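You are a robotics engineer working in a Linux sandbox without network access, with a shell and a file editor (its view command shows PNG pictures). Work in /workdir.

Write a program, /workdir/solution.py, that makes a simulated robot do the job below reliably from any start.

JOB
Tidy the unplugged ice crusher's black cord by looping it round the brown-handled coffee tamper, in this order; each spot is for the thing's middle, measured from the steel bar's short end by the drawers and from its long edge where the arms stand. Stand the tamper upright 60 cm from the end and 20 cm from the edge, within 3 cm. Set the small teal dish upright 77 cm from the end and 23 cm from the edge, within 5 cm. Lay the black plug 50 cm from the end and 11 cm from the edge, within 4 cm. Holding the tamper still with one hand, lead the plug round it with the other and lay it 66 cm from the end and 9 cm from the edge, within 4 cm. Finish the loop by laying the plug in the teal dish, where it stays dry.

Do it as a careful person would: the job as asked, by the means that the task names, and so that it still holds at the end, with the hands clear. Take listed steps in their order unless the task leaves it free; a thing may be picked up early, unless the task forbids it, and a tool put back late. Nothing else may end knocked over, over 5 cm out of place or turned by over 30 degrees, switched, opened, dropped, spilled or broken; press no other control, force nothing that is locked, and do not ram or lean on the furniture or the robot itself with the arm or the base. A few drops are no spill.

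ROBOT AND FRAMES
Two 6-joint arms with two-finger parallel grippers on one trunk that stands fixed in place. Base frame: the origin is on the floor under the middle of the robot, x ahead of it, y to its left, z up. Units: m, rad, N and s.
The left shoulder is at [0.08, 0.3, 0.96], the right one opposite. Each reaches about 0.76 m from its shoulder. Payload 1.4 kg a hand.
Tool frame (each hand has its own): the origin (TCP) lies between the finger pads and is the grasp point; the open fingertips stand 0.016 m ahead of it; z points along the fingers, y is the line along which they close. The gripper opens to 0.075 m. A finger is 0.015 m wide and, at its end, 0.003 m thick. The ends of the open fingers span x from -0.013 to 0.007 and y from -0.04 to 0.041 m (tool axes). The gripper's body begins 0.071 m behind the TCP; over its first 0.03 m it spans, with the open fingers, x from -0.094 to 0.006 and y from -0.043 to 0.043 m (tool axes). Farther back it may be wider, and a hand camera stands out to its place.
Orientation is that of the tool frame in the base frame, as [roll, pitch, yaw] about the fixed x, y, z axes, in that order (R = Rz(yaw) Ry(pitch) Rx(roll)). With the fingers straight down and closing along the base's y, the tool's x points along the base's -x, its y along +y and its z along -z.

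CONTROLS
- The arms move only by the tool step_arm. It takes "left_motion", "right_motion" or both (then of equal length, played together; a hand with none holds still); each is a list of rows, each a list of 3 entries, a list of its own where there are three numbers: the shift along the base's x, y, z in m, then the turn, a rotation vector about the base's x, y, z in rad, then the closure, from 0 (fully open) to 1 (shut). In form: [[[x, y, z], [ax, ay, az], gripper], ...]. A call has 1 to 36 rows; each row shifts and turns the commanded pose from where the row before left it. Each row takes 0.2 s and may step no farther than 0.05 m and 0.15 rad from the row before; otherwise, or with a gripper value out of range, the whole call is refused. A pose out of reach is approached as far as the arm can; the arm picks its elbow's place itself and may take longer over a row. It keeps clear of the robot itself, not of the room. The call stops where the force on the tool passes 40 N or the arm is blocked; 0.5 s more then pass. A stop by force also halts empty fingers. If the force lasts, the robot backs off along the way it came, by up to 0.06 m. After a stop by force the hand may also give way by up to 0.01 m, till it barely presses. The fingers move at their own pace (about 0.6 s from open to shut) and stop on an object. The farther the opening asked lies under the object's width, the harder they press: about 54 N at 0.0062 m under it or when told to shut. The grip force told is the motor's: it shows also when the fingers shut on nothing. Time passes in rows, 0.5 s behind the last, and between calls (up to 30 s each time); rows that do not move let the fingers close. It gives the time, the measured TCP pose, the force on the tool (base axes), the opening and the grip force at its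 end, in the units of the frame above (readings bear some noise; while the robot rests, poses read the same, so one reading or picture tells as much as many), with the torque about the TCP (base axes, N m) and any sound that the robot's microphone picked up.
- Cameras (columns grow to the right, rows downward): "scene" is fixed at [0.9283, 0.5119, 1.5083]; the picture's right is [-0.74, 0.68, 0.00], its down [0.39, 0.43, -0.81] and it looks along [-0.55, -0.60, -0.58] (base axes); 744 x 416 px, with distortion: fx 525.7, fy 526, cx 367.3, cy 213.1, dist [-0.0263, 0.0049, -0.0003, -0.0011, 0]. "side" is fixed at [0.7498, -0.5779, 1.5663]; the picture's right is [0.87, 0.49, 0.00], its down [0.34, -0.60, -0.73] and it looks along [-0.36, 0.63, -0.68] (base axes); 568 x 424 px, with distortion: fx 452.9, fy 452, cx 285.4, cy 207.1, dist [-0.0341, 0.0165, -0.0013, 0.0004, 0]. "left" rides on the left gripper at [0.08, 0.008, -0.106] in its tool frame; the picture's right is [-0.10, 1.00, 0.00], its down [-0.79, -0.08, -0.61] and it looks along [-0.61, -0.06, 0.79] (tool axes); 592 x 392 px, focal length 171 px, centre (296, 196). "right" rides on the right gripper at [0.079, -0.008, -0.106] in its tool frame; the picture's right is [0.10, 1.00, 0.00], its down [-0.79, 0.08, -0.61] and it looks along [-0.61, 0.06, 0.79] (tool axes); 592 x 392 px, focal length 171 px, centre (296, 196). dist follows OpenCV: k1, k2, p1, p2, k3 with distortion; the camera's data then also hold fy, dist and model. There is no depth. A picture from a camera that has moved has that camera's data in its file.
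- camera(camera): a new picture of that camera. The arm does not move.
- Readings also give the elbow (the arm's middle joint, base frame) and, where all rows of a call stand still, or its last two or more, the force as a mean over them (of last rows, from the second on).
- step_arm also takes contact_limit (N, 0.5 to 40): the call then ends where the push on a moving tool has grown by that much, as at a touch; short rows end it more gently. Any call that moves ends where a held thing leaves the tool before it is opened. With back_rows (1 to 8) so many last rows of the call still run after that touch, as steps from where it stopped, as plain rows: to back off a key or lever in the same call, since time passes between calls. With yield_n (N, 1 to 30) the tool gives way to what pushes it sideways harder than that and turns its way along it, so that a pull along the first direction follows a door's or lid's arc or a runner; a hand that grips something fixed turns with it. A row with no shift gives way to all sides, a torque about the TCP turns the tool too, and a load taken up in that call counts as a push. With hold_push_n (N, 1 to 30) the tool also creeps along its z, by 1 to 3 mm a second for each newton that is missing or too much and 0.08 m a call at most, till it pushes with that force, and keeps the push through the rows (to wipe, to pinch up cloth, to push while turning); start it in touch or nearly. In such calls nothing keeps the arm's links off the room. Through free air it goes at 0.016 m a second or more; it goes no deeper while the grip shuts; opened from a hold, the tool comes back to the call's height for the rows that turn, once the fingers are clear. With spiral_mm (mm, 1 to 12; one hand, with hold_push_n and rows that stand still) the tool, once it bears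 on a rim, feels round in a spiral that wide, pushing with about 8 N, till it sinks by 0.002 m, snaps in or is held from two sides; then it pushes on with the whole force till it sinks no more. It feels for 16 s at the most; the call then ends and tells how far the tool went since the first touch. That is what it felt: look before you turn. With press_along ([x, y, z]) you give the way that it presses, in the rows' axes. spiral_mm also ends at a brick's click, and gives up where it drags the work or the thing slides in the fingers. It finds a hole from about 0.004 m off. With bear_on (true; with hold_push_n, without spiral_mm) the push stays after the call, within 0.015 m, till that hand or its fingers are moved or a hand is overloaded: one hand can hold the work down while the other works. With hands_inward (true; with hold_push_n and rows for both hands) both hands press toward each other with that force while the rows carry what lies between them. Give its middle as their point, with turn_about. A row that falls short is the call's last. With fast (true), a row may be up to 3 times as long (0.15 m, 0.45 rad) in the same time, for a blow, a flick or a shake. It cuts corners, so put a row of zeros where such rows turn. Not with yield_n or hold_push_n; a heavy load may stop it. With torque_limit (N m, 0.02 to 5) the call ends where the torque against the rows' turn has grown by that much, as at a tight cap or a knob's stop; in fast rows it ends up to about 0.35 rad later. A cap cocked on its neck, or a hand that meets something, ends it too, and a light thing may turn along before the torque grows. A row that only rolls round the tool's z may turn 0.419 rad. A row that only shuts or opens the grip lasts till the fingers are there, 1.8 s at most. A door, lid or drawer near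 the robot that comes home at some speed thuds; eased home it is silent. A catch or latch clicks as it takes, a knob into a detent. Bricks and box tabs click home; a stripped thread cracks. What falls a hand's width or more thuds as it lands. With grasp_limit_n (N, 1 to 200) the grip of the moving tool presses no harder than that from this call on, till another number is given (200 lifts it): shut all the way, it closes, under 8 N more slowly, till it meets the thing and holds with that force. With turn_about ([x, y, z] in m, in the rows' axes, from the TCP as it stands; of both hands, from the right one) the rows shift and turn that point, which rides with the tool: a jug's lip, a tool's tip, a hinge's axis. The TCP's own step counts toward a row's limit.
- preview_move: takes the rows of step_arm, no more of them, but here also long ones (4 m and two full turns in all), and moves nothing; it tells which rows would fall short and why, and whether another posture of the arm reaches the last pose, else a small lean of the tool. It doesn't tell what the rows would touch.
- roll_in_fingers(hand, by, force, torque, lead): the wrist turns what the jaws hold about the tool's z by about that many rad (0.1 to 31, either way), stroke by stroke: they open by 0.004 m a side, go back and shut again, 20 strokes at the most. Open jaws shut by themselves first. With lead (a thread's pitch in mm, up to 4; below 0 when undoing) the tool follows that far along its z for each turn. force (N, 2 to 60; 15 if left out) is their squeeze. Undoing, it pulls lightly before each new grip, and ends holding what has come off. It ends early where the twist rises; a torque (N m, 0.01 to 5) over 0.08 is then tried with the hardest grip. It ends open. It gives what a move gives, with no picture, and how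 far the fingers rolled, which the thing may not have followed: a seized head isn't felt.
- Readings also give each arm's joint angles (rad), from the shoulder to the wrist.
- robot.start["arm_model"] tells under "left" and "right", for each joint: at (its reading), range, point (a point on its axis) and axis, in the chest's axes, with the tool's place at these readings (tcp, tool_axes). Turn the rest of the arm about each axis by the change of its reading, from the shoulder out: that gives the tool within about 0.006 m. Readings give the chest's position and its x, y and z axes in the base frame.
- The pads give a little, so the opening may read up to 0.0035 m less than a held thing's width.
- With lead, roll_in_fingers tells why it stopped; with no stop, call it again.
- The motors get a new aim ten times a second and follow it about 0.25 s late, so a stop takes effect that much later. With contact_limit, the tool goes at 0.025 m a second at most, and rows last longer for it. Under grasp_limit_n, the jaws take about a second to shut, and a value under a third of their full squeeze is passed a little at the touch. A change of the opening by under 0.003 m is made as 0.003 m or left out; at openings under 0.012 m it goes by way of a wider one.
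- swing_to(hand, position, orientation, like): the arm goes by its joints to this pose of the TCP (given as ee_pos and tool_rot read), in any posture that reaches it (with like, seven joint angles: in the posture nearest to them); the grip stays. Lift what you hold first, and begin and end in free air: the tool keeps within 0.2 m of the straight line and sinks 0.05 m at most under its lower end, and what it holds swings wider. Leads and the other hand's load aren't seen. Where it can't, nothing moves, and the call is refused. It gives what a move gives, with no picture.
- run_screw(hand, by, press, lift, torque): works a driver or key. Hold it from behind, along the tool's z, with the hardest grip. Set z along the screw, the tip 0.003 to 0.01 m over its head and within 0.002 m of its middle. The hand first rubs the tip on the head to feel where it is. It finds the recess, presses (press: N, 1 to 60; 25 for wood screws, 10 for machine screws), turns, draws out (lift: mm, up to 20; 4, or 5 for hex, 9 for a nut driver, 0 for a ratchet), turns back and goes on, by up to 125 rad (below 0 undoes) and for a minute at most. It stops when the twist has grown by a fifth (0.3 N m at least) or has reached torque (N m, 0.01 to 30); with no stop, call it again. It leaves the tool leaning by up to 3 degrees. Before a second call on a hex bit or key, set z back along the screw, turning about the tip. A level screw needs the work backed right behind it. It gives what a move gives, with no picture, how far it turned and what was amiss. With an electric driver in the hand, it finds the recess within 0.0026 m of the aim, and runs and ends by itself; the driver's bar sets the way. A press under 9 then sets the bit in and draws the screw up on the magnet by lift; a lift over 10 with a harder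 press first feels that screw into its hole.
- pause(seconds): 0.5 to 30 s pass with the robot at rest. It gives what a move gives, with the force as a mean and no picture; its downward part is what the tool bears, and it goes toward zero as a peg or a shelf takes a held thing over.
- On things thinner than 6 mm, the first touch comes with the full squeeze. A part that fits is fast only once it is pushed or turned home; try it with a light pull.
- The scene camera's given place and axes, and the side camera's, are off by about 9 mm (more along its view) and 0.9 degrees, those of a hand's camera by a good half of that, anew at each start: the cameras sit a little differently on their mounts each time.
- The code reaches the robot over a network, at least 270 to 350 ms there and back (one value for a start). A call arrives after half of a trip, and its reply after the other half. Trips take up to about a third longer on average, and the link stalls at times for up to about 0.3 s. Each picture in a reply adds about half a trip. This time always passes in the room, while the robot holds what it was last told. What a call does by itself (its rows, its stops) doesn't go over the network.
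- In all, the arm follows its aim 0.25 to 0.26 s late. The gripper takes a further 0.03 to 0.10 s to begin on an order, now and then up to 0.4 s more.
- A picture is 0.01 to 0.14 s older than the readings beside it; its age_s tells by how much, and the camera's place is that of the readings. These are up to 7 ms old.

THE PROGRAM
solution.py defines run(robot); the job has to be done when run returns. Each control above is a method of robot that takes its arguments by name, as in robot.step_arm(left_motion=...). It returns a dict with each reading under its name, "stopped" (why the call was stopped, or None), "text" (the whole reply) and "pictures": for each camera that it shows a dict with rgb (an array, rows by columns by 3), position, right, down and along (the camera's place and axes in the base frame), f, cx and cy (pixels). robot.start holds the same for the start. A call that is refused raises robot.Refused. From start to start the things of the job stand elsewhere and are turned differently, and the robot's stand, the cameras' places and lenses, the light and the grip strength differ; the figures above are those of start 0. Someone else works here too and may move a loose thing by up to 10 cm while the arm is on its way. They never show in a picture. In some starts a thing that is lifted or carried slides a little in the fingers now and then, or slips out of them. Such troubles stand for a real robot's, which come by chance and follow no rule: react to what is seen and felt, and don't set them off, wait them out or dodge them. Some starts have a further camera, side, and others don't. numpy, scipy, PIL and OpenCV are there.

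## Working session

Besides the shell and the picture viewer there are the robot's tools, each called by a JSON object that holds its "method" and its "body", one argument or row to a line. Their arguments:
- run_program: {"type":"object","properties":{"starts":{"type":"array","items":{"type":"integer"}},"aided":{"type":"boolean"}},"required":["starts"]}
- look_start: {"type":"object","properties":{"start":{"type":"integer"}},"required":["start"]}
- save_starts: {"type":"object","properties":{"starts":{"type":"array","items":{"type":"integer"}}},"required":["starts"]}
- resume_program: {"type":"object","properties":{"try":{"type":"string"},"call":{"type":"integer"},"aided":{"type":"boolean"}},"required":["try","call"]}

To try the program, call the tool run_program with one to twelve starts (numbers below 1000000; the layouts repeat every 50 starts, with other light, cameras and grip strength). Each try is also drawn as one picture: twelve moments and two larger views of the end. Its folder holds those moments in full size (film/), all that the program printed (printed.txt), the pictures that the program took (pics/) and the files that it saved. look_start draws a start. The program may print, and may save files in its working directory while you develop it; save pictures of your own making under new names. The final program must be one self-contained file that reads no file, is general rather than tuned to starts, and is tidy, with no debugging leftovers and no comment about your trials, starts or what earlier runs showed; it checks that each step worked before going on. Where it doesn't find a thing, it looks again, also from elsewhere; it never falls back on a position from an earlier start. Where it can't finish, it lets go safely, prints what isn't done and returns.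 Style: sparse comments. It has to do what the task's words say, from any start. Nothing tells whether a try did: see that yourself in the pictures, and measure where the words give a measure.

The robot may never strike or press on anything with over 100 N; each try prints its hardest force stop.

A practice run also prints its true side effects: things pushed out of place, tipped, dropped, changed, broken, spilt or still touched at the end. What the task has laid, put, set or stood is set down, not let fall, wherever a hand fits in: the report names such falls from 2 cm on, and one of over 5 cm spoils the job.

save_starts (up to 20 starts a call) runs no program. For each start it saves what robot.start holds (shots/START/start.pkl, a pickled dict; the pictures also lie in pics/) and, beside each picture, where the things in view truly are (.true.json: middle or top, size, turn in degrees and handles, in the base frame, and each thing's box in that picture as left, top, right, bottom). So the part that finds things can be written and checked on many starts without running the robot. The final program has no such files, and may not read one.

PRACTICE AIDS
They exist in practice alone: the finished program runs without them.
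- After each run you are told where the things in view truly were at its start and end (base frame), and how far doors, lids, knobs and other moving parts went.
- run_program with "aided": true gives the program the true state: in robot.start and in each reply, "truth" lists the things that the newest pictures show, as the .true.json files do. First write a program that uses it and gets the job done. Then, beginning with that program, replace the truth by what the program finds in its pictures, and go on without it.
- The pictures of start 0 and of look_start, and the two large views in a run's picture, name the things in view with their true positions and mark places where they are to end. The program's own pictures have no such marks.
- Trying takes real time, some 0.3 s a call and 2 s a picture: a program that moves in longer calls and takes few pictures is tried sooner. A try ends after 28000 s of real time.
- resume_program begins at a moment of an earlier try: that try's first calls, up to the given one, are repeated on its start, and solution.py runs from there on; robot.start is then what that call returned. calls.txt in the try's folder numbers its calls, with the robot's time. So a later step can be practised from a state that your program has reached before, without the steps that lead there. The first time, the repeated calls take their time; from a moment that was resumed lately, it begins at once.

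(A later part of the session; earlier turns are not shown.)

```bash
cd /workdir; cat src/e_view.py; sed -n 1,215p src/f_eyes.py
```

```text
# ---------------------------------------------------------------- pictures

# One open finger in tool axes: its straight edges, and the corners of its bulk and of the gripper's body.
FINGER_EDGES = np.array([[(6, 37.5, 14), (12, 37.5, -40)], [(-9.5, 37.5, 8), (-39.5, 37.5, -35)],
                         [(6, 41, 14), (9, 43.4, -15)], [(9, 43.4, -15), (12, 50.3, -40)]]) / 1000
FINGER = np.array([(7, 37, 17), (-9, 37, 17), (7, 42, 17), (15, 37, -58), (-58, 37, -58), (15, 58, -58)]) / 1000
BODY = np.array([(x, y * side, z) for x, y, z in ((15, 58, -55), (30, 35, -105), (-58, 40, -62)) for side in (1, -1)]) / 1000
MIRROR = np.array([1, -1, 1])


def doubled(normals):
    x, y = np.moveaxis(unit(normals), -1, 0)
    return np.stack([x * x - y * y, 2 * x * y], -1)


class View:
    def __init__(self, picture):
        self.origin, self.f = np.array(picture["position"], float), picture["f"]
        self.axes = np.array([picture[key] for key in ("right", "down", "along")], float)
        self.centre = np.array([picture["cx"], picture["cy"]], float)
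        self.rgb = picture["rgb"]
        self.shade = np.log(cv2.GaussianBlur(self.rgb.astype(np.float32), (0, 0), 0.8) + 20)
        self.clear = np.ones(self.rgb.shape[:2], np.float32)
        detail = self.shade - 0.9 * cv2.GaussianBlur(self.shade, (0, 0), 3)
        dx, dy = cv2.Sobel(detail, -1, 1, 0) / 8, cv2.Sobel(detail, -1, 0, 1) / 8
        xx, yy, xy = (dx * dx).mean(2), (dy * dy).mean(2), (dx * dy).mean(2)
        # Edges by their doubled angle and by their way uphill, each as strong as the strongest near it.
        scale = (cv2.dilate(xx + yy, np.ones((5, 5))) + 0.022 ** 2)[..., None]
        uphill = np.dstack([dx.mean(2), dy.mean(2)])
        self.edges = np.dstack([xx - yy, 2 * xy, uphill * np.linalg.norm(uphill, axis=2, keepdims=True)]) / scale

    def blurred(self, pixels):
        return cv2.GaussianBlur(self.edges * self.clear[..., None], (0, 0), pixels)

    def scale(self, at):
        """Pixels to the metre at a place."""
        return self.f / max((at - self.origin) @ self.axes[2], 0.05)

    def project(self, points):
        local = (points - self.origin) @ self.axes.T
        return np.where(local[..., 2:] > 0.02, self.centre + self.f * local[..., :2] / np.maximum(local[..., 2:], 0.02), -1e4)

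    def rays(self, pixels):
        return unit((pixels - self.centre) / self.f @ self.axes[:2] + self.axes[2])

    @staticmethod
    def sample(image, pixels):
        flat = pixels.reshape(-1, 2).astype(np.float32)
        rows = np.resize(flat, (len(flat) // 1024 + 1, 1024, 2))
        values = cv2.remap(image, rows, None, cv2.INTER_LINEAR).reshape((-1,) + image.shape[2:])
        return values[:len(flat)].reshape(pixels.shape[:-1] + image.shape[2:])

    def straightness(self, points, edges):
        """How well rows of points along straight lines lie on edges of the picture, and how clear each point is."""
        pixels = self.project(points)
        along = doubled(np.gradient(pixels, axis=-2))
        return -(self.sample(edges, pixels)[..., :2] * along).sum(-1), self.sample(self.clear, pixels)

    def hide(self, corners):
        pixels = self.project(corners)
        hull = cv2.convexHull(np.round(pixels).astype(np.int32))
        if pixels.min() > -1e4:
            cv2.fillConvexPoly(self.clear, hull, 0)
            cv2.polylines(self.clear, [hull], True, 0, 3)

    def squaring(self, spread):
        """The turn of the camera that sets the room's straight lines along the base's axes, and how many agree."""
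        grey = 255 * ((cv2.cvtColor(self.rgb, cv2.COLOR_RGB2GRAY) + 4.0) / 259) ** 0.6
        ends = cv2.createLineSegmentDetector().detect(grey.astype(np.uint8))[0].reshape(-1, 2, 2)
        lengths = np.linalg.norm(ends[:, 0] - ends[:, 1], axis=1)
        keep = (lengths > 10) & (self.sample(self.clear, ends).mean(1) > 0.7)
        (first, last), lengths = self.rays(ends[keep].transpose(1, 0, 2)), lengths[keep]
        normals = unit(np.cross(first, last))
        slack = np.maximum(0.35 / lengths, 0.004)[:, None] * np.sqrt(np.maximum(1 - unit(first + last) ** 2, 0.02)) + 0.002

        def support(turns, blur):
            misses = (np.einsum("gij,nj->gni", turn(turns), normals) ** 2 / (slack ** 2 + blur ** 2)).min(-1)
            return np.exp(-misses / 2) @ np.minimum(lengths, 80) - 8 * (turns ** 2).sum(1) / spread ** 2

        turns = spread * grid(*[np.linspace(-2.5, 2.5, 11)] * 3)
        turns = turns[np.argsort(-support(turns, 0.3 * spread))[:5]]
        for guess in turns:
            for blur in np.geomspace(0.3 * spread, 0.001, 10):
                turned, variance = normals @ turn(guess).T, slack ** 2 + blur ** 2
                pick = np.arange(len(turned)), (turned ** 2 / variance).argmin(1)
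                slopes = np.cross(turned, np.eye(3)[pick[1]])
                weighted = slopes.T / variance[pick] / (1 + turned[pick] ** 2 / variance[pick] / 2) ** 2
                guess -= np.linalg.solve(weighted @ slopes + np.eye(3) / spread ** 2,
                                         weighted @ turned[pick] + guess / spread ** 2)
        agree = support(turns, 0.002)
        return turns[agree.argmax()], agree.max()

    def outline(self, parts, count=72):
        """Points along the outline of convex parts, their outward normals, and its length, all in pixels."""
        pixels = self.project(np.concatenate(parts))
        low, scale = pixels.min(0), 140 / max(np.ptp(pixels, axis=0).max(), 1)
        mask = np.zeros((146, 146), np.uint8)
        for part in np.split((((pixels - low) * scale + 3) * 16).astype(np.int32), np.cumsum([len(p) for p in parts[:-1]])):
            cv2.fillConvexPoly(mask, cv2.convexHull(part), 1, 8, 4)
        rim = max(cv2.findContours(mask, cv2.RETR_EXTERNAL, cv2.CHAIN_APPROX_NONE)[0], key=len)[:, 0]
        index = np.arange(count) * len(rim) // count + np.arange(-2, 3)[:, None]
        near = (rim[index % len(rim)] - 3) / scale + low
        along = near[3] + near[4] - near[0] - near[1]
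        return near[1:4].mean(0), unit(along[:, ::-1] * [-1, 1]), np.linalg.norm(along, axis=1).mean() * len(rim) / 6


class Camera:
    """A hand's camera. Its pictures show how it sits on the hand, and the bias of the arm's joints."""

    def __init__(self, arm, picture):
        self.arm, self.shift, self.fingers = arm, np.zeros(3), []
        self.errors, self.doubt = np.zeros(9), np.diag(np.radians([0.4, 0.2, 0.2, 3, 1.5, 2.6, 0.4, 0.4, 0.4]) ** 2)
        self.blank = self.in_tool(picture)
        self.seat(self.blank)
        self.hide_hand(self.blank)
        self.blank.clear = cv2.erode(self.blank.clear, np.ones((25, 25)), borderValue=0)

    def in_tool(self, picture):
        view, (p, R) = View(picture), self.arm.read
        view.origin, view.axes = (view.origin - p) @ R, view.axes @ R
        return view

    def seat(self, view):
        """Finds the camera's shift on its mount from where the open fingers show."""
        self.fingers.append(view.edges)
        sharp = np.mean(self.fingers, 0)
        soft = cv2.GaussianBlur(sharp, (0, 0), 2)
        ends = np.concatenate([FINGER_EDGES, FINGER_EDGES * MIRROR])
        points = np.linspace(ends[:, 0], ends[:, 1], 16, axis=1)
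        self.shift = np.zeros(3)
        for span, edges in ((0.016, soft), (0.003, soft), (0.0012, sharp)):
            shifts = self.shift + grid(*[np.linspace(-span, span, 11)] * 3)
            self.shift = shifts[view.straightness(points - shifts[:, None, None], edges)[0].sum((1, 2)).argmax()]

    def hide_hand(self, view):
        view.origin += self.shift
        finger = FINGER + [0, (self.arm.width - OPEN) / 2, 0]
        for part in (finger, finger * MIRROR, BODY):
            view.hide(part)

    def view(self, picture):
        arm, view = self.arm, self.in_tool(picture)
        if arm.width > OPEN - 0.002 and len(self.fingers) < 6:
            self.seat(view)
        self.hide_hand(view)
        mounted, R = view.axes, arm.pose[1]
        view.axes = mounted @ (R @ turn(self.errors[6:])).T
        slopes = np.hstack([arm.joint_axes().T, R])
        expected = slopes @ self.doubt @ slopes.T + 0.005 ** 2 * np.eye(3)
        turned, support = view.squaring(1.3 * np.sqrt(expected.diagonal().max()) + 0.005)
        gain = self.doubt @ slopes.T @ np.linalg.inv(expected + (0.01 * 500 / max(support, 1)) ** 2 * np.eye(3))
        self.errors = self.errors + gain @ turned
        self.doubt = self.doubt - gain @ slopes @ self.doubt + 0.0005 ** 2 * np.eye(9)
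        arm.set_bias(self.errors[:6])
        view.turned, view.support = turned, support  #DEV
        p, R = arm.pose
        view.origin, view.axes = p + R @ view.origin, view.axes @ turn(turned).T
        return view


# ---------------------------------------------------------------- finding things

def lathe(*profile):
    ring = heading(np.radians(np.arange(0, 360, 15)))
    rings = [(radius * ring + z * UP) / 1000 for z, radius in profile]
    return [np.vstack(pair) for pair in zip(rings, rings[1:])]


# The outlines of each round thing, as heights and radii in mm.
SHAPES = {"tamper": [lathe((13, 13), (40, 10), (69, 18.6), (88, 11)), lathe((0, 27.5), (13, 27.5))],
          "dish": [lathe((0, 29), (36, 45)), lathe((35.9, 45), (36, 45))],
          "jigger": [lathe((0, 21.5), (31, 12), (86, 24))]}
# How much redder than the top round it each one shows.
TINTS = {"tamper": (-0.3, 0.3), "dish": (-1.0, -0.15), "jigger": (0.25, 1.0)}
PLUG_BOX, PLUG_BEVEL = np.array([0.0143, 0.0164, 0.0086]), 0.003
PLUG_TURNS = Rotation.from_euler("ZXY", grid(np.arange(0, 360, 30), [-80, -55, -28, 0, 25], np.arange(0, 360, 30)), degrees=True).as_matrix()
# The straight edges of the crusher, from the middle of its front's foot.
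CRUSHER_EDGES = np.array([[(0, -85, z), (0, 85, z)] for z in (2, 16, 150, 230)]
                         + [[(0, y, z), (0, y, z + 120)] for y in (-89, 89) for z in (20, 160)]
                         + [[(5, y, z), (190, y, z)] for y in (-90, 90) for z in (2, 14)]) / 1000


def around(at, radius, step):
    places = at + grid(*[np.arange(-radius, radius + step / 2, step)] * 2, [0])
    return places[apart(places, at) < radius + step]


def bar_edge(view, starts, along):
    """The last of these parallel lines on the bar's top that is an edge."""
    fit, clear = view.straightness(starts[:, None] + np.linspace(0, 1, 120)[:, None] * along, view.edges)
    fit = (fit * clear).sum(1) / np.maximum(clear.sum(1), 40)
    peaks = np.flatnonzero((fit == ndimage.maximum_filter1d(fit, 7)) & (fit > np.maximum(0.7 * ndimage.maximum_filter1d(fit, 61), 0.31)))
    return starts[max(peaks[peaks > peaks[-1] - 9], key=fit.__getitem__)] if len(peaks) else None


def find_crusher(views, places):
    points = np.linspace(CRUSHER_EDGES[:, 0], CRUSHER_EDGES[:, 1], 10, axis=1)

    def scores(places, yaw, fields):
        fits = [view.straightness(places[:, None, None] + points @ yawed(yaw).T, edges) for view, edges in zip(views, fields)]
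        return sum((fit * clear).sum((1, 2)) for fit, clear in fits) / (sum(clear.sum((1, 2)) for _, clear in fits) + 40)

    near = around(places[scores(places, 0.0, [view.blurred(1.2) for view in views]).argmax()], 0.015, 0.002)
    fits = np.array([scores(near, yaw, [view.edges for view in views]) for yaw in np.radians(np.arange(-12, 13, 2))])
    return near[fits.max(0).argmax()], fits.max()


class Outline:
    """A shape's outlines in a view, pinned at its distance so that they can be tried at places near by."""

    def __init__(self, view, shape, at, axes=np.eye(3), count=72):
        shape = [[part @ axes.T + at for part in parts] for parts in shape]
        pixels, normals, lengths = zip(*(view.outline(parts, count // (1 + k)) for k, parts in enumerate(shape)))
        normals, middle = np.vstack(normals), np.concatenate(shape[0]).mean(0) - view.origin
        rays = view.rays(np.vstack(pixels) - 0.35 * normals)
        self.view, self.features = view, np.hstack([0.6 * doubled(normals), 0.4 * normals])
        self.points = view.origin + rays * (middle @ middle / (rays @ middle))[:, None] - at
        self.length = lengths[0] / view.scale(at)

    def fit(self, places, edges):
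        pixels = self.view.project(places[:, None] + self.points)
        clear = self.view.sample(self.view.clear, pixels)
        fit = np.einsum("pnk,nk->pn", self.view.sample(edges, pixels), self.features)
        return (fit * clear).sum(1) / np.maximum(clear.sum(1), 0.85 * len(self.points))


def sighted(view, at, across, deep, count):
    """Places round a point, spread across the line of sight and along it."""
    ray = unit(at - view.origin)
    side = unit(np.cross(ray, view.axes[1]))
    steps = grid(*[np.linspace(-across, across, count)] * 2, [-deep, 0, deep])
    return at + steps @ np.array([side, np.cross(ray, side), ray])


def redness(view, points):
    shade = view.sample(view.shade, view.project(points))
    return np.median(shade[:, 0] - shade[:, 1])


def find_round(view, name, places, step):
    """The best fit of a round thing's shape and colour at these places."""
    soft, scores = view.blurred(np.clip(0.002 * view.scale(places.mean(0)), 1, 2.5)), np.zeros(len(places))
    cells = np.floor(places / (14 * step)) @ [1, 1000, 0]
    for cell in np.unique(cells):
        inside = cells == cell
        scores[inside] = Outline(view, SHAPES[name], places[inside].mean(0), count=48).fit(places[inside], soft)
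    found = []
    for _ in range(5):
        at = places[scores.argmax()]
        scores[apart(places, at) < 0.02] = -1
        for across, edges in ((0.005, soft), (0.002, soft), (0.002, view.edges), (0.001, view.edges)):
            near = sighted(view, at, across, 1.5 * across, 7)
            fit = Outline(view, SHAPES[name], at).fit(near, edges) - 0.012 * ((near[:, 2] - TOP) / 0.003) ** 2
            at = near[fit.argmax()]
        ring = heading(np.radians(np.arange(0, 360, 20)))
        inner = 0.03 * ring + 0.034 * UP if name == "dish" else np.outer(np.linspace(0.04, 0.075, 9), UP)
        tint = redness(view, at + inner) - redness(view, at + 0.075 * ring)
        found.append((fit.max() - max(TINTS[name][0] - tint, tint - TINTS[name][1], 0), at))
    return max(found, key=lambda option: option[0])


class PlugModel:
    """The plug as rods: its body's bevelled edges, its pins, and the sleeve and cord that leave along -y."""

    def __init__(self):
        rods = []
        for along in range(3):
            for signs in grid([-1, 1], [-1, 1]):
                faces = np.delete(np.eye(3), along, 0) * signs[:, None]
                rods.append((faces.sum(0) * PLUG_BOX, np.eye(3)[along], PLUG_BOX[along] + 0.001, PLUG_BEVEL, faces, 4, 1, 1))
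        for side in (-1, 1):
            faces = np.zeros((2, 3))
            rods += [((x, 0, -0.022), side * UP, 0.009, 0.002, faces, 3, 1, 0) for x in (-0.0095, 0.0095)]
            rods += [((0, y, 0), (0, side, 0), 0.006, radius, faces, 2, 1, 1) for y, radius in ((-0.027, 0.0052), (-0.04, 0.0035))]
        points = [(middle + np.multiply(along, half * (2 * k + 1 - count) / count), along, radius, faces, weight * 2 * half / count, dark)
                  for middle, along, half, radius, faces, count, weight, dark in rods for k in range(count)]
        self.points, self.along, self.radii, self.faces, self.weights, self.dark = map(np.array, zip(*points))
        self.body = self.faces.any((1, 2))

    @staticmethod
    def height(axes):
        """The height of its middle when it rests in these attitudes."""
        up = axes[..., 2, :]
        return np.maximum(np.abs(up) @ PLUG_BOX + PLUG_BEVEL, 0.031 * up[..., 2] + 0.0105 * np.abs(up[..., 0]))

    def template(self, view, middles, axes):
        """Pixels on its edges in these poses, what the picture should show there, and their weights."""
        rays = unit(self.points - np.einsum("hij,hi->hj", axes, view.origin - middles)[:, None])
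        normals = np.cross(self.along, rays)
        seen = np.linalg.norm(normals, axis=-1)
        outward = self.faces.sum(1)
        normals *= np.where((normals * outward).sum(-1) < 0, -1, 1)[..., None] / np.maximum(seen, 1e-6)[..., None]
        facing = (np.einsum("nfk,hnk->hnf", self.faces, rays) < 0).sum(-1)
        points = self.points + np.where((facing == 2)[..., None], 0.7 * outward, normals) * self.radii[:, None]
        ends = (np.array([-1, 1])[:, None, None, None] * (PLUG_BOX + 0.002) - points) / np.where(rays == 0, 1e-9, rays)
        enters, leaves = ends.min(0).max(-1), ends.max(0).min(-1)
        shown = np.where(self.body, facing == 1, enters > leaves) * 1.0
        inner = np.where(self.body, 0.45 * (facing == 2), 0.6 * ((enters < leaves) & (enters > 0)))
        placed = middles[:, None] + points @ axes.transpose(0, 2, 1)
        pixels = view.project(placed)
        across = unit((view.project(placed + 0.001 * self.along @ axes.transpose(0, 2, 1)) - pixels)[..., ::-1] * [-1, 1])
        across *= np.sign((across * (view.project(placed + 0.001 * normals @ axes.transpose(0, 2, 1)) - pixels)).sum(-1))[..., None]
        dark, weights = (0.4 * shown * self.dark)[..., None], self.weights * seen * (shown + inner)
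        weights /= weights.sum(1, keepdims=True) ** 0.5 * 0.2 ** 0.5
        return pixels - 1.1 * dark * across, np.concatenate([(1 - dark) * doubled(across), dark * across], -1) * weights[..., None]


PLUG = PlugModel()


def blobs(view, edges, centres):
    """How much the picture shows a dark spot of the plug's size at these points."""
    sight = unit(centres - view.origin)
    side = unit(np.cross(sight, view.axes[1]))
    ring = heading(np.radians(np.arange(0, 360, 18)))[:, :2] @ np.stack([side, np.cross(sight, side)], 1)
    spokes = view.project(centres[:, None, None] + np.linspace(0.012, 0.028, 7)[:, None, None] * ring[:, None])
    uphill = (view.sample(edges, spokes)[..., 2:] * unit(spokes[:, -1:] - spokes[:, :1])).sum(-1).max(1)
    return np.sqrt(np.maximum(uphill, 0)).mean(1)


def rough_poses(view, edges, centre):
    """For each of the plug's attitudes, its best middle near the line of sight to a point, and the fit there."""
    pixels, features = PLUG.template(view, np.tile(centre, (len(PLUG_TURNS), 1)), PLUG_TURNS)
    rays = sighted(view, centre, 0.009, 0, 7)[::3] - view.origin
    stretch = np.clip((TOP + PLUG.height(PLUG_TURNS)[:, None] - view.origin[2]) / np.minimum(rays[:, 2], -0.01), 0.7, 1.5)
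    pixels = view.project(view.origin + rays)[:, None] + (pixels - view.project(centre))[:, None] / stretch[..., None, None]
    fits = np.einsum("hsnk,hnk->hs", view.sample(edges, pixels), features)
    pick = fits.argmax(1)
    return view.origin + stretch[np.arange(len(pick)), pick, None] * rays[pick], fits.max(1)


def find_plug(views, places, twist=None):
    """The best fit of the plug near these places in all views together: its score, its middle and its axes."""
    centres = places + 0.025 * UP
    soft = [view.blurred(np.clip(0.0016 * view.scale(centres.mean(0)), 0.8, 2.5)) for view in views]
    sharp = [view.blurred(0.5) for view in views]

    def pooled(values, middles):
        shown = sum(view.sample(view.clear, view.project(middles)) for view in views)
        return sum(values) / np.maximum(shown, min(len(views), 1.25))

    def likely(middles, axes):
        gap = (middles[:, 2] - PLUG.height(axes) - TOP) / 0.003
        odds = -0.022 * np.log1p(gap ** 2) - 0.004 * np.minimum(gap, 0) ** 2 + 0.05 * (np.minimum(axes[:, 2, 2], 0.7) - 0.7)
        return odds if twist is None else odds - 0.012 * np.minimum(wrap(bearing(-axes[..., 1]) - twist) ** 2 / 0.3, 4)

    def score(middles, axes, fields):
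        templates = [PLUG.template(view, middles, axes) for view in views]
        fits = [(view.sample(edges, pixels) * features).sum((1, 2)) for view, edges, (pixels, features) in zip(views, fields, templates)]
        return pooled(fits, middles) + likely(middles, axes)

    spots = pooled([blobs(view, edges, centres) for view, edges in zip(views, soft)], centres)
    sight = unit(centres - views[-1].origin) * np.linalg.norm(centres.mean(0) - views[-1].origin)
    options, best = [], spots.max()
    while len(options) < 4 * len(views) and spots.max() >= 0.7 * best:
        k = spots.argmax()
        spots[np.linalg.norm(sight - sight[k], axis=1) < 0.016] = -1
        for view, edges in zip(views, soft):
            middles, fits = rough_poses(view, edges, centres[k])
            order = np.argsort(-fits - likely(middles, PLUG_TURNS))[:40]
            options.append((middles[order], PLUG_TURNS[order]))
    middles, axes = map(np.concatenate, zip(*options))
    scores, rng = score(middles, axes, soft), np.random.default_rng(0)
    for keep, spread, fields in ((32, 1.0, soft), (20, 0.7, soft), (10, 0.5, sharp), (4, 0.25, sharp)):
        order = np.argsort(-scores)[:keep]
        middles, axes = middles[order], axes[order]
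        for _ in range(5):
            steps = spread * rng.normal(size=(keep, 30, 7)) * (rng.random((keep, 30, 7)) < 0.5) * (np.arange(30) > 0)[:, None]
            deeper = 0.04 * steps[..., 3:4] * (middles - views[rng.integers(len(views))].origin)[:, None]
            tried = (middles[:, None] + 0.0015 * steps[..., :3] + deeper).reshape(-1, 3)
            turned = (turn(0.15 * steps[..., 4:]) @ axes[:, None]).reshape(-1, 3, 3)
            fits = score(tried, turned, fields)
            pick = fits.reshape(keep, 30).argmax(1) + 30 * np.arange(keep)
```

```bash
cd /workdir; sed -n 216,460p src/f_eyes.py
```

```text
            scores, middles, axes = fits[pick], tried[pick], turned[pick]
    return scores.max(), middles[scores.argmax()], axes[scores.argmax()]


def darker(view, points, along):
    """How much these points look like a dark cord that runs this way, from about 0 to 1."""
    across = np.cross(along, unit(points - view.origin))
    pixels = view.project(points)
    aside = view.project(points + 0.0065 * unit(across)) - pixels
    aside *= np.maximum(2.6 / np.maximum(np.linalg.norm(aside, axis=-1, keepdims=True), 0.1), 1)
    middle, *sides = view.sample(view.shade[..., 1], np.array([pixels, pixels + aside, pixels - aside]))
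    depth, clear = np.minimum(*sides) - middle, view.sample(view.clear, pixels)
    seen = np.maximum(depth / (np.abs(depth) + 0.1), -0.2) * np.minimum(1.4 * np.linalg.norm(across, axis=-1), 1)
    return clear * seen + (1 - clear) * 0.25


def trace_cord(views, plug, anchor):
    """The cord's likeliest course from the crusher to the plug's middle."""
    step, bends = CORD / LINKS, grid([-0.55, -0.33, -0.15, 0, 0.15, 0.33, 0.55], [-0.3, 0, 0.3])
    ways = -pointing(*np.radians(grid(np.arange(0, 360, 8), np.arange(0, 125, 12)).T))[..., 2]
    points, scores = plug + RELIEF * ways, np.zeros(len(ways))
    history = [(np.zeros(len(ways), int), points)]
    for left in step * np.arange(LINKS)[::-1]:
        side = unit(np.cross(UP, ways + 1e-6))
        turned = unit(ways[:, None] + bends @ np.stack([side, np.cross(ways, side)], 1))
        turned[..., 2] = np.maximum(turned[..., 2], np.minimum(TOP + 0.0035 - points[:, 2:], 0) / step)
        came, turned = np.repeat(np.arange(len(ways)), len(bends)), unit(turned.reshape(-1, 3))
        ends = points[came] + step * turned
        gains = np.mean([darker(view, ends - share * step * turned, turned) for view in views for share in (0, 0.5)], 0)
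        gains = np.minimum(gains, np.where((ends[:, 0] > anchor[0] - 0.012) & (np.abs(ends[:, 1] - anchor[1] - 0.07) < 0.09), 0.2, 1))
        scores = scores[came] + gains - 1.0 * ((turned - ways[came]) ** 2).sum(1) - 2 * np.minimum(ends[:, 2] - TOP, 0.08)
        last = min(left, 0.03)
        short = np.linalg.norm(anchor - [last, 0, 0] - ends, axis=1) - (left - last)
        promise = scores - 120 * np.maximum(short - 0.012, 0) + 2 * turned[:, 0] * (left < 0.02)
        order = np.argsort(-promise)[:12000]
        cells = np.round(np.c_[ends[order] / [0.004, 0.004, 0.008], 3 * turned[order]]) @ (211.0 ** np.arange(6))
        order = order[np.sort(np.unique(cells, return_index=True)[1])[:2000]]
        points, ways, scores = ends[order], turned[order], scores[order]
        history.append((came[order], points))
    k, course = 0, []
    for came, points in reversed(history):
        course.append(points[k])
        k = came[k]
    return np.array(course + [plug])


def borne_out(views, course):
    """How well the pictures show the weakest third of a course."""
    points, shifts = course[:-1], grid(*[np.linspace(-0.004, 0.004, 5)] * 2)
    along = unit(np.gradient(points, axis=0))
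    seen = [darker(view, points + (shifts @ view.axes[:2])[:, None], along) for view in views]
    return np.sort(ndimage.uniform_filter1d(seen, 7).max(1).mean(0))[:LINKS // 3 + 1].mean()


def filled(view, dish):
    """How much the dish's middle is darker than its wall and of another colour."""
    ring = heading(np.radians(np.arange(0, 360, 10)))
    middle, wall, top = (view.sample(view.shade, view.project(points + 0.03 * UP))
                         for points in (around(dish, 0.026, 0.002), dish + 0.033 * ring, dish + 0.063 * ring))
    limit = 0.45 * np.percentile(wall[:, 0] - wall[:, 1], 30) + 0.55 * np.median(top[:, 0] - top[:, 1])
    return np.median(wall[:, 1]) - np.percentile(middle[:, 1], 8) + np.mean(middle[:, 0] - middle[:, 1] > limit)


# The scores from which a fit counts.
SURE = {"tamper": 0.25, "dish": 0.22, "jigger": 0.3, "plug": 0.3, "crusher": 0.12, "cord": 0.39, "overhang": 0.5}
BALL = unit(grid(*[[-1.0, 0, 1]] * 3))


class Eyes:
    def __init__(self, rig, plan):
        self.rig, self.plan, self.world, self.things = rig, plan, plan.world, plan.world.things
        self.cameras = {arm: Camera(arm, rig.robot.start["pictures"][side]) for side, arm in rig.arms.items()}
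        LOG("start", None, 0, rig.robot.start)  #DEV

    def view(self, arm):
        view = self.cameras[arm].view(self.rig.picture(arm.side))
        mate = self.rig.arms[SIDES[arm.side == "left"]]
        for centre, radius in zip(*mate.balls(*mate.pose, mate.width)):
            view.hide(centre + 0.85 * radius * BALL)
        KEEP(view, arm)  #DEV
        return view

    def without(self, view, names):
        view = copy.copy(view)
        view.clear = view.clear.copy()
        for name in self.things.keys() & names:
            for part in sum(SHAPES[name], []):
                view.hide(part + self.things[name].at)
        return view

    def vantage(self, arm, points, far, had=()):
        """A pose from which the hand's camera looks steeply down on these points, apart from the views it has had."""
        at, camera = points.mean(0), self.cameras[arm]
        swing, steep = np.radians(grid(np.arange(-80, 81, 16), np.arange(8, 66, 7))).T
        tilt, lean, roll = np.radians(grid(np.arange(4, 61, 8), (-24, 0, 24), np.arange(-100, 101, 20))).T
        lens = at - far * pointing(bearing(at - arm.base) + swing, steep)[..., 2]
        R = yawed(bearing(lens - arm.base))[:, None] @ (pointing(0.0, tilt) @ turn(np.outer(lean, [1, 0, 0])) @ yawed(roll))
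        p = lens[:, None] - apply(R, camera.blank.origin)
        cost = 2.5 * steep ** 2 + 30 * np.maximum(lens[:, 0] - self.world.crusher[0] + 0.08, 0)
        for view in had:
            cost += 2 * np.exp(-(np.linalg.norm(lens - view.origin, axis=1) / (0.28 * far)) ** 2)
        mate = self.rig.arms[SIDES[arm.side == "left"]]
        centres, radii = mate.balls(*mate.pose, mate.width)
        line_of_sight = np.linspace(at, lens, 12, axis=1).reshape(-1, 3)
        cost += 60 * np.maximum(0.03 - (distance.cdist(line_of_sight, centres) - radii).min(1).reshape(-1, 12).min(1), 0)
        cost = cost[:, None] + 0.12 * roll ** 2 + lean ** 2 + 60 * np.maximum(TOP + 0.11 - p[..., 2], 0)
        live = (arm.joints(p, R)[1] > 0) & (cost < cost.min() + 8)
        p, R, cost = p[live], R[live], cost[live]
        cost += 22 * (1 - camera.blank.sample(camera.blank.clear, camera.blank.project((points - p[:, None]) @ R)).mean(1))
        order = np.argsort(cost)[:2500]
        p, R, cost = p[order], R[order], cost[order] + self.plan.strain(arm, p[order], R[order], OPEN)
        if cost.min(initial=np.inf) < 9 or far > 0.6:
            return p[cost.argmin()], R[cost.argmin()]
        return self.vantage(arm, points, far + 0.05, had)

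    def places(self, view, near, radius):
        """Places on the bar within a radius that this view looks down on, and their spacing."""
        step = np.clip(0.011 * np.linalg.norm(near - view.origin), 0.0025, 0.005)
        places = around(np.r_[near[:2], TOP], radius, step)
        return places[(places[:, 0] > self.world.lip - 0.01) & (self.world.off_crusher(places) > 0.012)
                      & (unit(places - view.origin)[:, 2] < -0.33)
                      & (np.abs(view.project(places + 0.025 * UP) - view.centre) < view.centre).all(1)], step

    def branch(self, twist, near):
        """A twist near the expected one; a cord that has been pulled straight holds no full turn."""
        near = -1.2 if self.world.straightened else 1.4 if near is None else near
        return near + wrap(twist - near)

    def sight(self, views, name, near, radius, twist=None):
        """The best fit of a thing within a radius of a place: of a round thing in the last view, of the plug in all."""
        view = views[-1]
        places, step = self.places(view, near, radius)
        if name == "plug":
            places = places[(apart(places, self.things["dish"].at) > 0.04) & (apart(places, self.things["tamper"].at) > 0.04)]
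        if not len(places):
            return Thing(name, near, 0.0)
        if name != "plug":
            score, at = find_round(view, name, places, step)
            return Thing(name, np.r_[at[:2] - 0.0025 * unit(at - view.origin)[:2], TOP], score)
        score, middle, axes = find_plug([self.without(view, {"tamper", "jigger"}) for view in views], places, twist)
        middle = middle - 0.002 * unit(middle - view.origin)
        twist = self.branch(bearing(-axes[:, 1]), twist)
        return Thing(name, np.r_[middle[:2] - 0.0095 * axes[:2, 2], TOP], score + 0.08 * (len(views) > 1), middle, axes, twist)

    def update(self, views, name, radius):
        """Looks for a thing where it should be, then farther off; tells whether it is seen."""
        old = self.things[name]
        found = self.sight(views, name, old.at, 0.035, old.twist)
        found.score += 0.05 * (apart(found.at, old.at) < 0.014)
        if found.score < SURE[name] + 0.08:
            found = max(found, self.sight(views, name, old.at, radius, old.twist), key=lambda thing: thing.score)
        SAW(found, old)  #DEV
        if found.score > SURE[name]:
            self.things[name] = found
            if name == "plug" and apart(found.at, old.at) > 0.025:
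                self.world.cord = None
        return found.score > SURE[name]

    def survey(self, views, corner):
        """Finds the bar's edges and what stands on it in a view from each hand and one of its corner; names what is missing."""
        world = self.world
        lips = [bar_edge(view, grid(np.arange(0.2, 0.62, 0.001), [view.origin[1] - 0.3], [TOP]), [0, 0.6, 0]) for view in views + [corner]]
        NOTE("lips", lips)  #DEV
        lips = np.array([lip[0] for lip in lips if lip is not None])
        agreeing = (np.abs(lips[:, None] - lips) < 0.015).sum(1) > 1
        if not agreeing.any():
            return "bar's long edge"
        world.lip = lips[agreeing].mean()
        end = bar_edge(corner, grid([world.lip + 0.02], np.arange(-1, -0.3, 0.001), [TOP]), [0.4, 0, 0])
        if end is None:
            return "bar's short end"
        world.end = end[1]
        if _TRUTH: NOTE("edges err", (1000 * (np.array([world.lip + 0.36, world.end + 1.143]) - _TRUTH["steel bar top"]["top"][:2])).round())  #DEV
        crusher, score = find_crusher(views, world.spot((0, 0)) + grid(np.arange(0.1, 0.55, 0.005), np.arange(0.2, 1.1, 0.005), [0]))
        if score < SURE["crusher"]:
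            return "ice crusher"
        world.crusher = crusher
        for name in SHAPES:
            for view in views:
                found = self.sight([view], name, np.r_[world.lip + 0.1, view.origin[1], TOP], 0.42)
                if found.score > (self.things[name].score if name in self.things else SURE[name]):
                    self.things[name] = found
            if name in self.things: SAW(self.things[name], None)  #DEV
        return next((name for name in SHAPES if name not in self.things), None)

    def follow_cord(self, views, radius):
        """Finds the plug and the cord's course to it; tells whether the pictures bear them out."""
        world, first = self.world, "plug" not in self.things
        world.cord = None
        if first:
            plug = self.sight(views, "plug", world.anchor, CORD + 0.05)
            SAW(plug, None)  #DEV
            if plug.score < SURE["plug"]:
                return False
            self.things["plug"] = plug
        elif not self.update(views, "plug", radius):
            return False
        plug = self.things["plug"]
        masked = [self.without(view, SHAPES) for view in views]
        course = trace_cord(masked, plug.middle, world.anchor)
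        twist, support = self.branch(winding(course), winding(course)), borne_out(masked, course)
        NOTE("cord", round(support, 2), round(np.degrees(twist)), "plug", round(np.degrees(plug.twist)))  #DEV
        SAW(plug, None, course)  #DEV
        overrules = not first and abs(twist - plug.twist) > np.pi
        if support < SURE["cord"] + 0.04 * overrules or not -3 < twist < 6.8:
            return False
        if abs(wrap(plug.twist - twist)) > 0.8:
            plug = self.sight(views, "plug", plug.at, 0.015, twist)
        plug.twist = self.branch(plug.twist, twist)
        self.things["plug"], world.cord = plug, course
        return True

    def overhanging(self, views):
        """The cord's course, made straight, if it runs out over the bar's edge."""
        world, views = self.world, [self.without(view, SHAPES) for view in views]
        crossings = grid([world.lip], world.anchor[1] + np.arange(-0.3, 0.3, 0.002), [TOP + 0.0035])
        ways = heading(np.radians(np.arange(-48, 49, 4)))[:, None]
        points = crossings[:, None, None] + np.linspace(0.008, 0.08, 12)[:, None] * ways
        seen = np.array([darker(view, points, ways) for view in views])
        fits = np.minimum(seen[..., :4].mean(-1), seen.mean(-1))
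        agreed = ndimage.maximum_filter1d(fits, 5, axis=1).min(0)
        i, j = np.unravel_index((agreed + 0.1 * fits[-1]).argmax(), agreed.shape)
        NOTE("overhang", agreed[i, j], world.measures(crossings[i]))  #DEV
        if agreed[i, j] < SURE["overhang"]:
            return None
        corners = np.array([world.anchor, points[i, j, -1], crossings[i] - CORD * ways[j, 0]])
        lengths = np.r_[0, np.cumsum(np.linalg.norm(np.diff(corners, axis=0), axis=1))]
        return np.stack([np.interp(np.arange(LINKS + 2) * CORD / LINKS, lengths, column) for column in corners.T], 1)

    def in_dish(self, views):
        """Whether something dark lies in the dish, and the cord runs in over its rim."""
        dish, views = self.things["dish"].at, [self.without(view, SHAPES) for view in views]
        course = trace_cord(views, dish + 0.025 * UP, self.world.anchor)
        self.world.cord = course if borne_out(views, course) > SURE["cord"] else None
        near, along = np.abs(apart(course, dish) - 0.068) < 0.023, unit(np.gradient(course, axis=0))
        rim = np.mean([darker(view, course[near], along[near]) for view in views])
        inside = np.mean([filled(view, dish) for view in views])
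        NOTE("rim", rim, "inside", inside, "support", borne_out(views, course))  #DEV
        return rim + min(inside, 0.9) > 1.05
```

```bash
cd /workdir; sed -n 1,290p src/g_job.py
```

```text
# ---------------------------------------------------------------- the job

TRAVEL, CARRY, CREEP = 0.035, 0.013, 0.008
# Places for the plug while the cord is made ready, well away from the job's spots.
HANDOVER, REST = (0.06, 0.75), (0.09, 0.58)
# Each thing's spot, how far from it the thing may be seen, and where it is aimed.
SPOTS = {"tamper": (TAMPER_SPOT, 0.018, TAMPER_SPOT), "dish": (DISH_SPOT, 0.034, (0.222, 0.778))}


class Job:
    def __init__(self, robot):
        self.rig = Rig(robot)
        self.left, self.right = self.arms = [self.rig.arms[side] for side in SIDES]
        self.world = World()
        self.things = self.world.things
        self.plan = Planner(self.world, self.rig.arms)
        self.eyes = Eyes(self.rig, self.plan)
        self.done = 0
        _J[0] = self  #DEV

    def go(self, arm, p, R):
        for _ in range(3):
            if not self.rig.follow(arm, self.plan.route(arm, p, R), TRAVEL):
                return
        raise Trouble(f"the {arm.side} arm is blocked")

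    def home(self, arm):
        pose = arm.outward(0.27, 10 if arm is self.left else -10, 1.1, 28)
        if np.linalg.norm(arm.pose[0] - pose[0]) > 0.04:
            self.go(arm, *pose)

    # ---- looking

    def survey(self):
        for arm in self.arms:
            p, R = arm.pose
            self.rig.straight(arm, np.r_[p[:2], max(0.97, p[2])], R, TRAVEL, tries=1)
        for reach, swing, z, tilt in ((0.3, 0, 1.11, 30), (0.27, 10, 1.16, 34), (0.28, -8, 1.07, 24)):
            for arm in self.arms:
                self.go(arm, *arm.outward(reach, swing - 10 * (arm is self.left), z, tilt))
            views = [self.eyes.view(arm) for arm in self.arms]
            p, R = self.right.outward(reach + 0.13, swing - 28, z, tilt + 4)
            self.go(self.right, p, R @ yawed(np.radians(80)))
            missing = self.eyes.survey(views, self.eyes.view(self.right))
            if not missing:
                return
        if missing != "jigger":
            raise Trouble(f"the {missing} was not found")

    def view_of(self, arm, points, far, had=()):
        self.go(arm, *self.eyes.vantage(arm, points, far, had))
        return self.eyes.view(arm)

    def find(self, arm, name):
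        """Looks for a thing from where the hand is, then from one vantage after another."""
        views = [self.eyes.view(arm)]
        for far, radius in ((0, 0.06), (0.22, 0.13), (0.24, 0.15), (0.33, 0.2), (0.4, 0.4), (0.45, 0.5)):
            if far:
                views.append(self.view_of(arm, around(self.things[name].at, 0.3 * far, 0.03), far, views))
                if name == "plug" and self.haul_in(arm, views[-2:]):
                    views = [self.eyes.view(arm)]
                    continue
            if self.eyes.update(views[-2:], name, radius):
                return self.things[name]
        raise Trouble(f"the {name} is not to be seen where it can be taken")

    def inspect(self, arm, *by_way_of):
        """Finds the plug from above and traces the cord if it shows; gives the last view."""
        world, views = self.world, []
        looks = [(0.34, 0)] * (1 if "plug" in self.things else 2) + [(0.32, 0.13), (0.28, 0.2), (0.3, 0.3), (0.42, 0.5)]
        for far, radius in looks:
            plug = self.things.get("plug")
            ends = np.array([plug.at if plug else world.spot((0.12, 0.42)), np.r_[world.anchor[:2] - [0.05, 0], TOP]])
            points = [around(at, 0.08, 0.04) for at in (*np.linspace(*ends, 3), *map(world.spot, by_way_of))]
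            points += [] if by_way_of else [around(ends[0] + 0.03 * UP, 0.1, 0.04)]
            views.append(self.view_of(arm, np.vstack(points), far, views))
            if radius and self.eyes.follow_cord(views[-3:], radius):
                break
        if "plug" not in self.things:
            raise Trouble("the plug was not found")
        SEE()  #DEV
        return views[-1]

    def looped(self, at):
        """Whether the cord, as far as it was seen, goes round a place the right way."""
        if self.world.cord is not None: NOTE("wrap", np.degrees(self.world.wrapped(at)).round(), apart(self.world.cord, at).min().round(3))  #DEV
        return self.world.cord is None or self.world.wrapped(at) > 0

    def review(self, view):
        """Finds tamper and dish in a view, and looks more closely at one that isn't seen on its spot."""
        for name in SPOTS:
            if not self.eyes.update([view], name, 0.04) or self.misplaced(name):
                self.home(self.right)
                self.go(self.left, *self.eyes.vantage(self.left, around(self.things[name].at, 0.1, 0.03), 0.26))
                self.find(self.left, name)

    def check(self, arm):
        """Checks the loop, and puts tamper and dish back if they have left their spots."""
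        self.review(self.inspect(arm, (0.2, 0.45), (0.17, 0.66)))
        self.home(self.right)
        if not self.looped(self.things["tamper"].at):
            raise Unlooped("the cord does not go round the tamper")
        for name in SPOTS:
            self.stand(name)

    def plug_in_dish(self):
        points, views = np.vstack([around(self.things[name].at, 0.1, 0.04) for name in ("dish", "dish", "tamper")]), []
        for far in (0.3, 0.32, 0.28):
            views.append(self.view_of(self.left, points, far, views))
            if len(views) == 1:
                self.review(views[0])
            elif self.eyes.in_dish(views[-2:]):
                return True
        return False

    # ---- handling

    def grip(self, arm, move, force=200):
        """Closes in on a move's first pose; backs off again if the fingers shut on nothing."""
        self.rig.fingers(arm, move.opening)
        self.rig.straight(arm, *backed_off(move.p[0], move.R[0], 0.03), tries=1)
        self.rig.straight(arm, move.p[0], move.R[0])
        self.rig.fingers(arm, 0, force)
        arm.held = move.held
        self.eyes.view(arm)  #DEV
        if not arm.holds:
            print("missed", _TAG[0], arm.width)  #DEV
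            self.release(arm, move.opening)
            return False
        move.p = move.p + arm.pose[0] - move.p[0]
        return True

    def take(self, arm, name, planner, force=200):
        """Grips a thing as the planner says, after a close look, and gives the planned move."""
        self.world.misses = []
        for attempt in range(8):
            thing = self.things[name]
            move = planner(thing)
            if move is None and self.world.cord is not None:
                self.world.cord = None
                move = planner(thing)
            if move is None:
                raise NoMove(f"the {arm.side} hand can't move the {name}")
            NOTE("plan", name, arm.side, move.cost, "tilt", np.degrees(np.arccos(-move.R[0, 2, 2])), "y", move.R[0, :, 1])  #DEV
            self.go(arm, *backed_off(move.p[0], move.R[0]))
            near = arm.pose[0]
            seen = self.find(arm, name)
            shift = seen.centre - thing.centre
            askew = abs((seen.axes[:, 1] - thing.axes[:, 1]) @ move.R[0, :, 1]) if name == "plug" else 0
            if np.linalg.norm(shift) > 0.016 or askew > 0.4 + 0.1 * attempt:
                continue
            move.p[:2] += shift * [1, 1, 0]
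            if np.linalg.norm(arm.pose[0] - near) > 0.01:
                self.go(arm, *backed_off(move.p[0], move.R[0]))
            if self.grip(arm, move, force):
                return move
            self.world.misses.append(move.R[0])
            self.find(arm, name)
        raise Trouble(f"the {name} could not be gripped")

    def withdraw(self, arm, rise):
        p, R = arm.pose
        points = np.array([p, backed_off(p, R)[0]]) + rise * UP
        self.rig.follow(arm, (points, np.array([arm.leant(points[0], R) if rise else R, arm.leant(points[1], R)])), CARRY)

    def release(self, arm, opening, rise=0.0):
        self.rig.fingers(arm, opening)
        self.withdraw(arm, rise)
        self.rig.fingers(arm, OPEN)

    def carry(self, arm, name, path):
        """Tells whether the thing came along to the path's end."""
        stopped = (self.rig.follow(arm, path, CARRY, 5 if name == "plug" else 36)
                   or self.rig.straight(arm, path[0][-1], path[1][-1], tries=1))
        if stopped: print("carry", stopped[-30:])  #DEV
        return not stopped and arm.holds

    def put(self, arm, name, move, first=0, rise=0.0):
        """Makes the rest of a move, or as much of it as goes, and sets the thing down."""
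        last = len(move.p) - 1
        if first == 0:
            self.rig.straight(arm, move.p[1], move.R[1], tries=1)
        if arm.holds and self.carry(arm, name, move.part(first + 1, last - 1)):
            self.rig.straight(arm, move.p[last] - 0.002 * UP, move.R[last], CREEP, tries=2)
            self.leave(arm, name, move, last, rise)
        else:
            self.break_off(arm, name, move)

    def break_off(self, arm, name, move):
        """Ends a move early: what is still held goes back to the last free place on its way."""
        p, R = arm.pose
        last = (np.linalg.norm(move.p - p, axis=1) + 0.04 * np.linalg.norm(move.R - R, axis=(1, 2))).argmin()
        if arm.holds:
            back = max(k for k in range(last + 1) if k < 2 or self.world.free(self.things[name], move.track[k]))
            if back < last:
                self.rig.follow(arm, [part[::-1] for part in move.part(back, last - 1)], CARRY)
            last = back
            self.rig.straight(arm, np.r_[arm.pose[0][:2], move.p[last, 2] - move.track[last, 2] + TOP], arm.pose[1], CREEP, tries=2)
        self.leave(arm, name, move, last)

    def leave(self, arm, name, move, index, rise=0.0):
        thing = self.things[name]
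        SEE("down")  #DEV
        thing.at = np.r_[(move.track[index] + arm.pose[0] - move.p[index])[:2], TOP]
        if name == "plug":
            thing.twist += move.spins[index]
            self.world.cord = None
        self.release(arm, min(OPEN, arm.width + thing.release - thing.held), rise)

    def move(self, arm, name, planner):
        self.put(arm, name, self.take(arm, name, planner))
        return self.find(arm, name)

    def shift(self, name, goal):
        grasps = tamper_grasps if name == "tamper" else dish_grasps
        try:
            self.move(self.left, name, lambda thing: self.plan.transfer(self.left, thing, grasps(thing), goal))
        except NoMove:
            self.home(self.left)
            self.move(self.right, name, lambda thing: self.plan.transfer(self.right, thing, grasps(thing), goal))
            self.home(self.right)

    def row(self, plug, place, lift, wish, weight):
        """A point on the plug's way: where, how high, the turn to the cord's wished heading, and the weight of that wish."""
        return np.r_[self.world.spot(place) + lift * UP, np.radians(wish) - plug.twist, weight]

    def leading(self, arm, *ways, floor=0.0, into=()):
        """A planner for the first of these ways that the arm can go."""
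        def planner(plug):
            for way in ways:
                rows = [self.row(plug, *point) for point in way + [(way[-1][0], floor, *way[-1][2:])]]
                move = self.plan.lead(arm, plug, np.array([np.r_[plug.at, 0, 0], np.r_[plug.at[:2], rows[0][2], 0, 0]] + rows), into)
                if move:
                    return move
                NOTE("way fails")  #DEV
            return None
        return planner

    def haul_in(self, arm, views):
        """If the plug hangs over the bar's edge, lifts it back by its cord; tells whether it hung there."""
        world, cord = self.world, self.eyes.overhanging(views)
        if cord is None:
            return False
        bite = int(np.argmax(cord[:, 0] < world.lip + 0.05))
        at = np.r_[cord[bite, :2] + 0.07 * unit(cord[bite + 1] - cord[bite])[:2], TOP]
        tail = Thing("cord", at, middle=cord[bite], twist=winding(cord[:bite + 1]), bite=bite)
        along = np.clip(world.measures(at)[1], 0.55, 0.68)
        world.cord, world.misses, self.things["plug"] = cord, [], Thing("plug", at, twist=tail.twist)
        move = self.leading(arm, *([((depth, along), 0.14, -60, 0.3)] for depth in (0.13, 0.09)), floor=0.03)(tail)
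        print("haul", arm.side, move and move.cost)  #DEV
        if move:
            move.p[0, 2] -= 0.007
            self.go(arm, *backed_off(move.p[0], move.R[0]))
            if self.grip(arm, move):
                self.put(arm, "plug", move)
        world.cord = None
        return True

    # ---- making the cord ready

    def park_tamper(self):
        world, tamper = self.world, self.things["tamper"]
        places = world.spot((0, 0)) + grid(np.arange(0.08, 0.3, 0.02), np.arange(0.8, 1.1, 0.02), [0])
        cost = (apart(places, tamper.at) + 0.5 * apart(places, world.spot(TAMPER_SPOT))
                + 5 * np.maximum(0.13 - apart(places, self.things["dish"].at), 0)
                + 5 * np.maximum(0.19 - apart(places, world.spot(HANDOVER)), 0)
                + 5 * np.maximum(0.26 - apart(places, world.spot(TAMPER_SPOT)), 0)
                + 3 * np.maximum(apart(places, self.left.base) - 0.6, 0))
        for _ in range(4):
            if apart(self.things["tamper"].at, places[cost.argmin()]) > 0.04:
                self.shift("tamper", places[cost.argmin()])
        self.home(self.left)

    def drawing(self, arm, plug):
        """Plans how to pinch the cord short of the plug and draw the plug out by it."""
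        cord, moves = self.world.cord, []
        for bite in range(LINKS - 4, 10, -3) if cord is not None else ():
            tail = replace(plug, name="cord", twist=winding(cord[:bite + 1]), bite=bite)
            wish = np.clip(0, *np.degrees(tail.twist) + [-150, 60])
            move = self.leading(arm, [((0.07, 0.52), 0.02, wish, 0.3)], [((0.12, 0.48), 0.02, wish, 0.3)])(tail)
            if move:
                move.cost += 30 + 0.6 * (LINKS - bite)
                move.p[0, 2] -= 0.007 * (cord[bite, 2] < TOP + 0.012)
                NOTE("bite", bite, move.cost)  #DEV
                moves.append(move)
        return cheapest(moves)

    def unwinding(self, arm):
```

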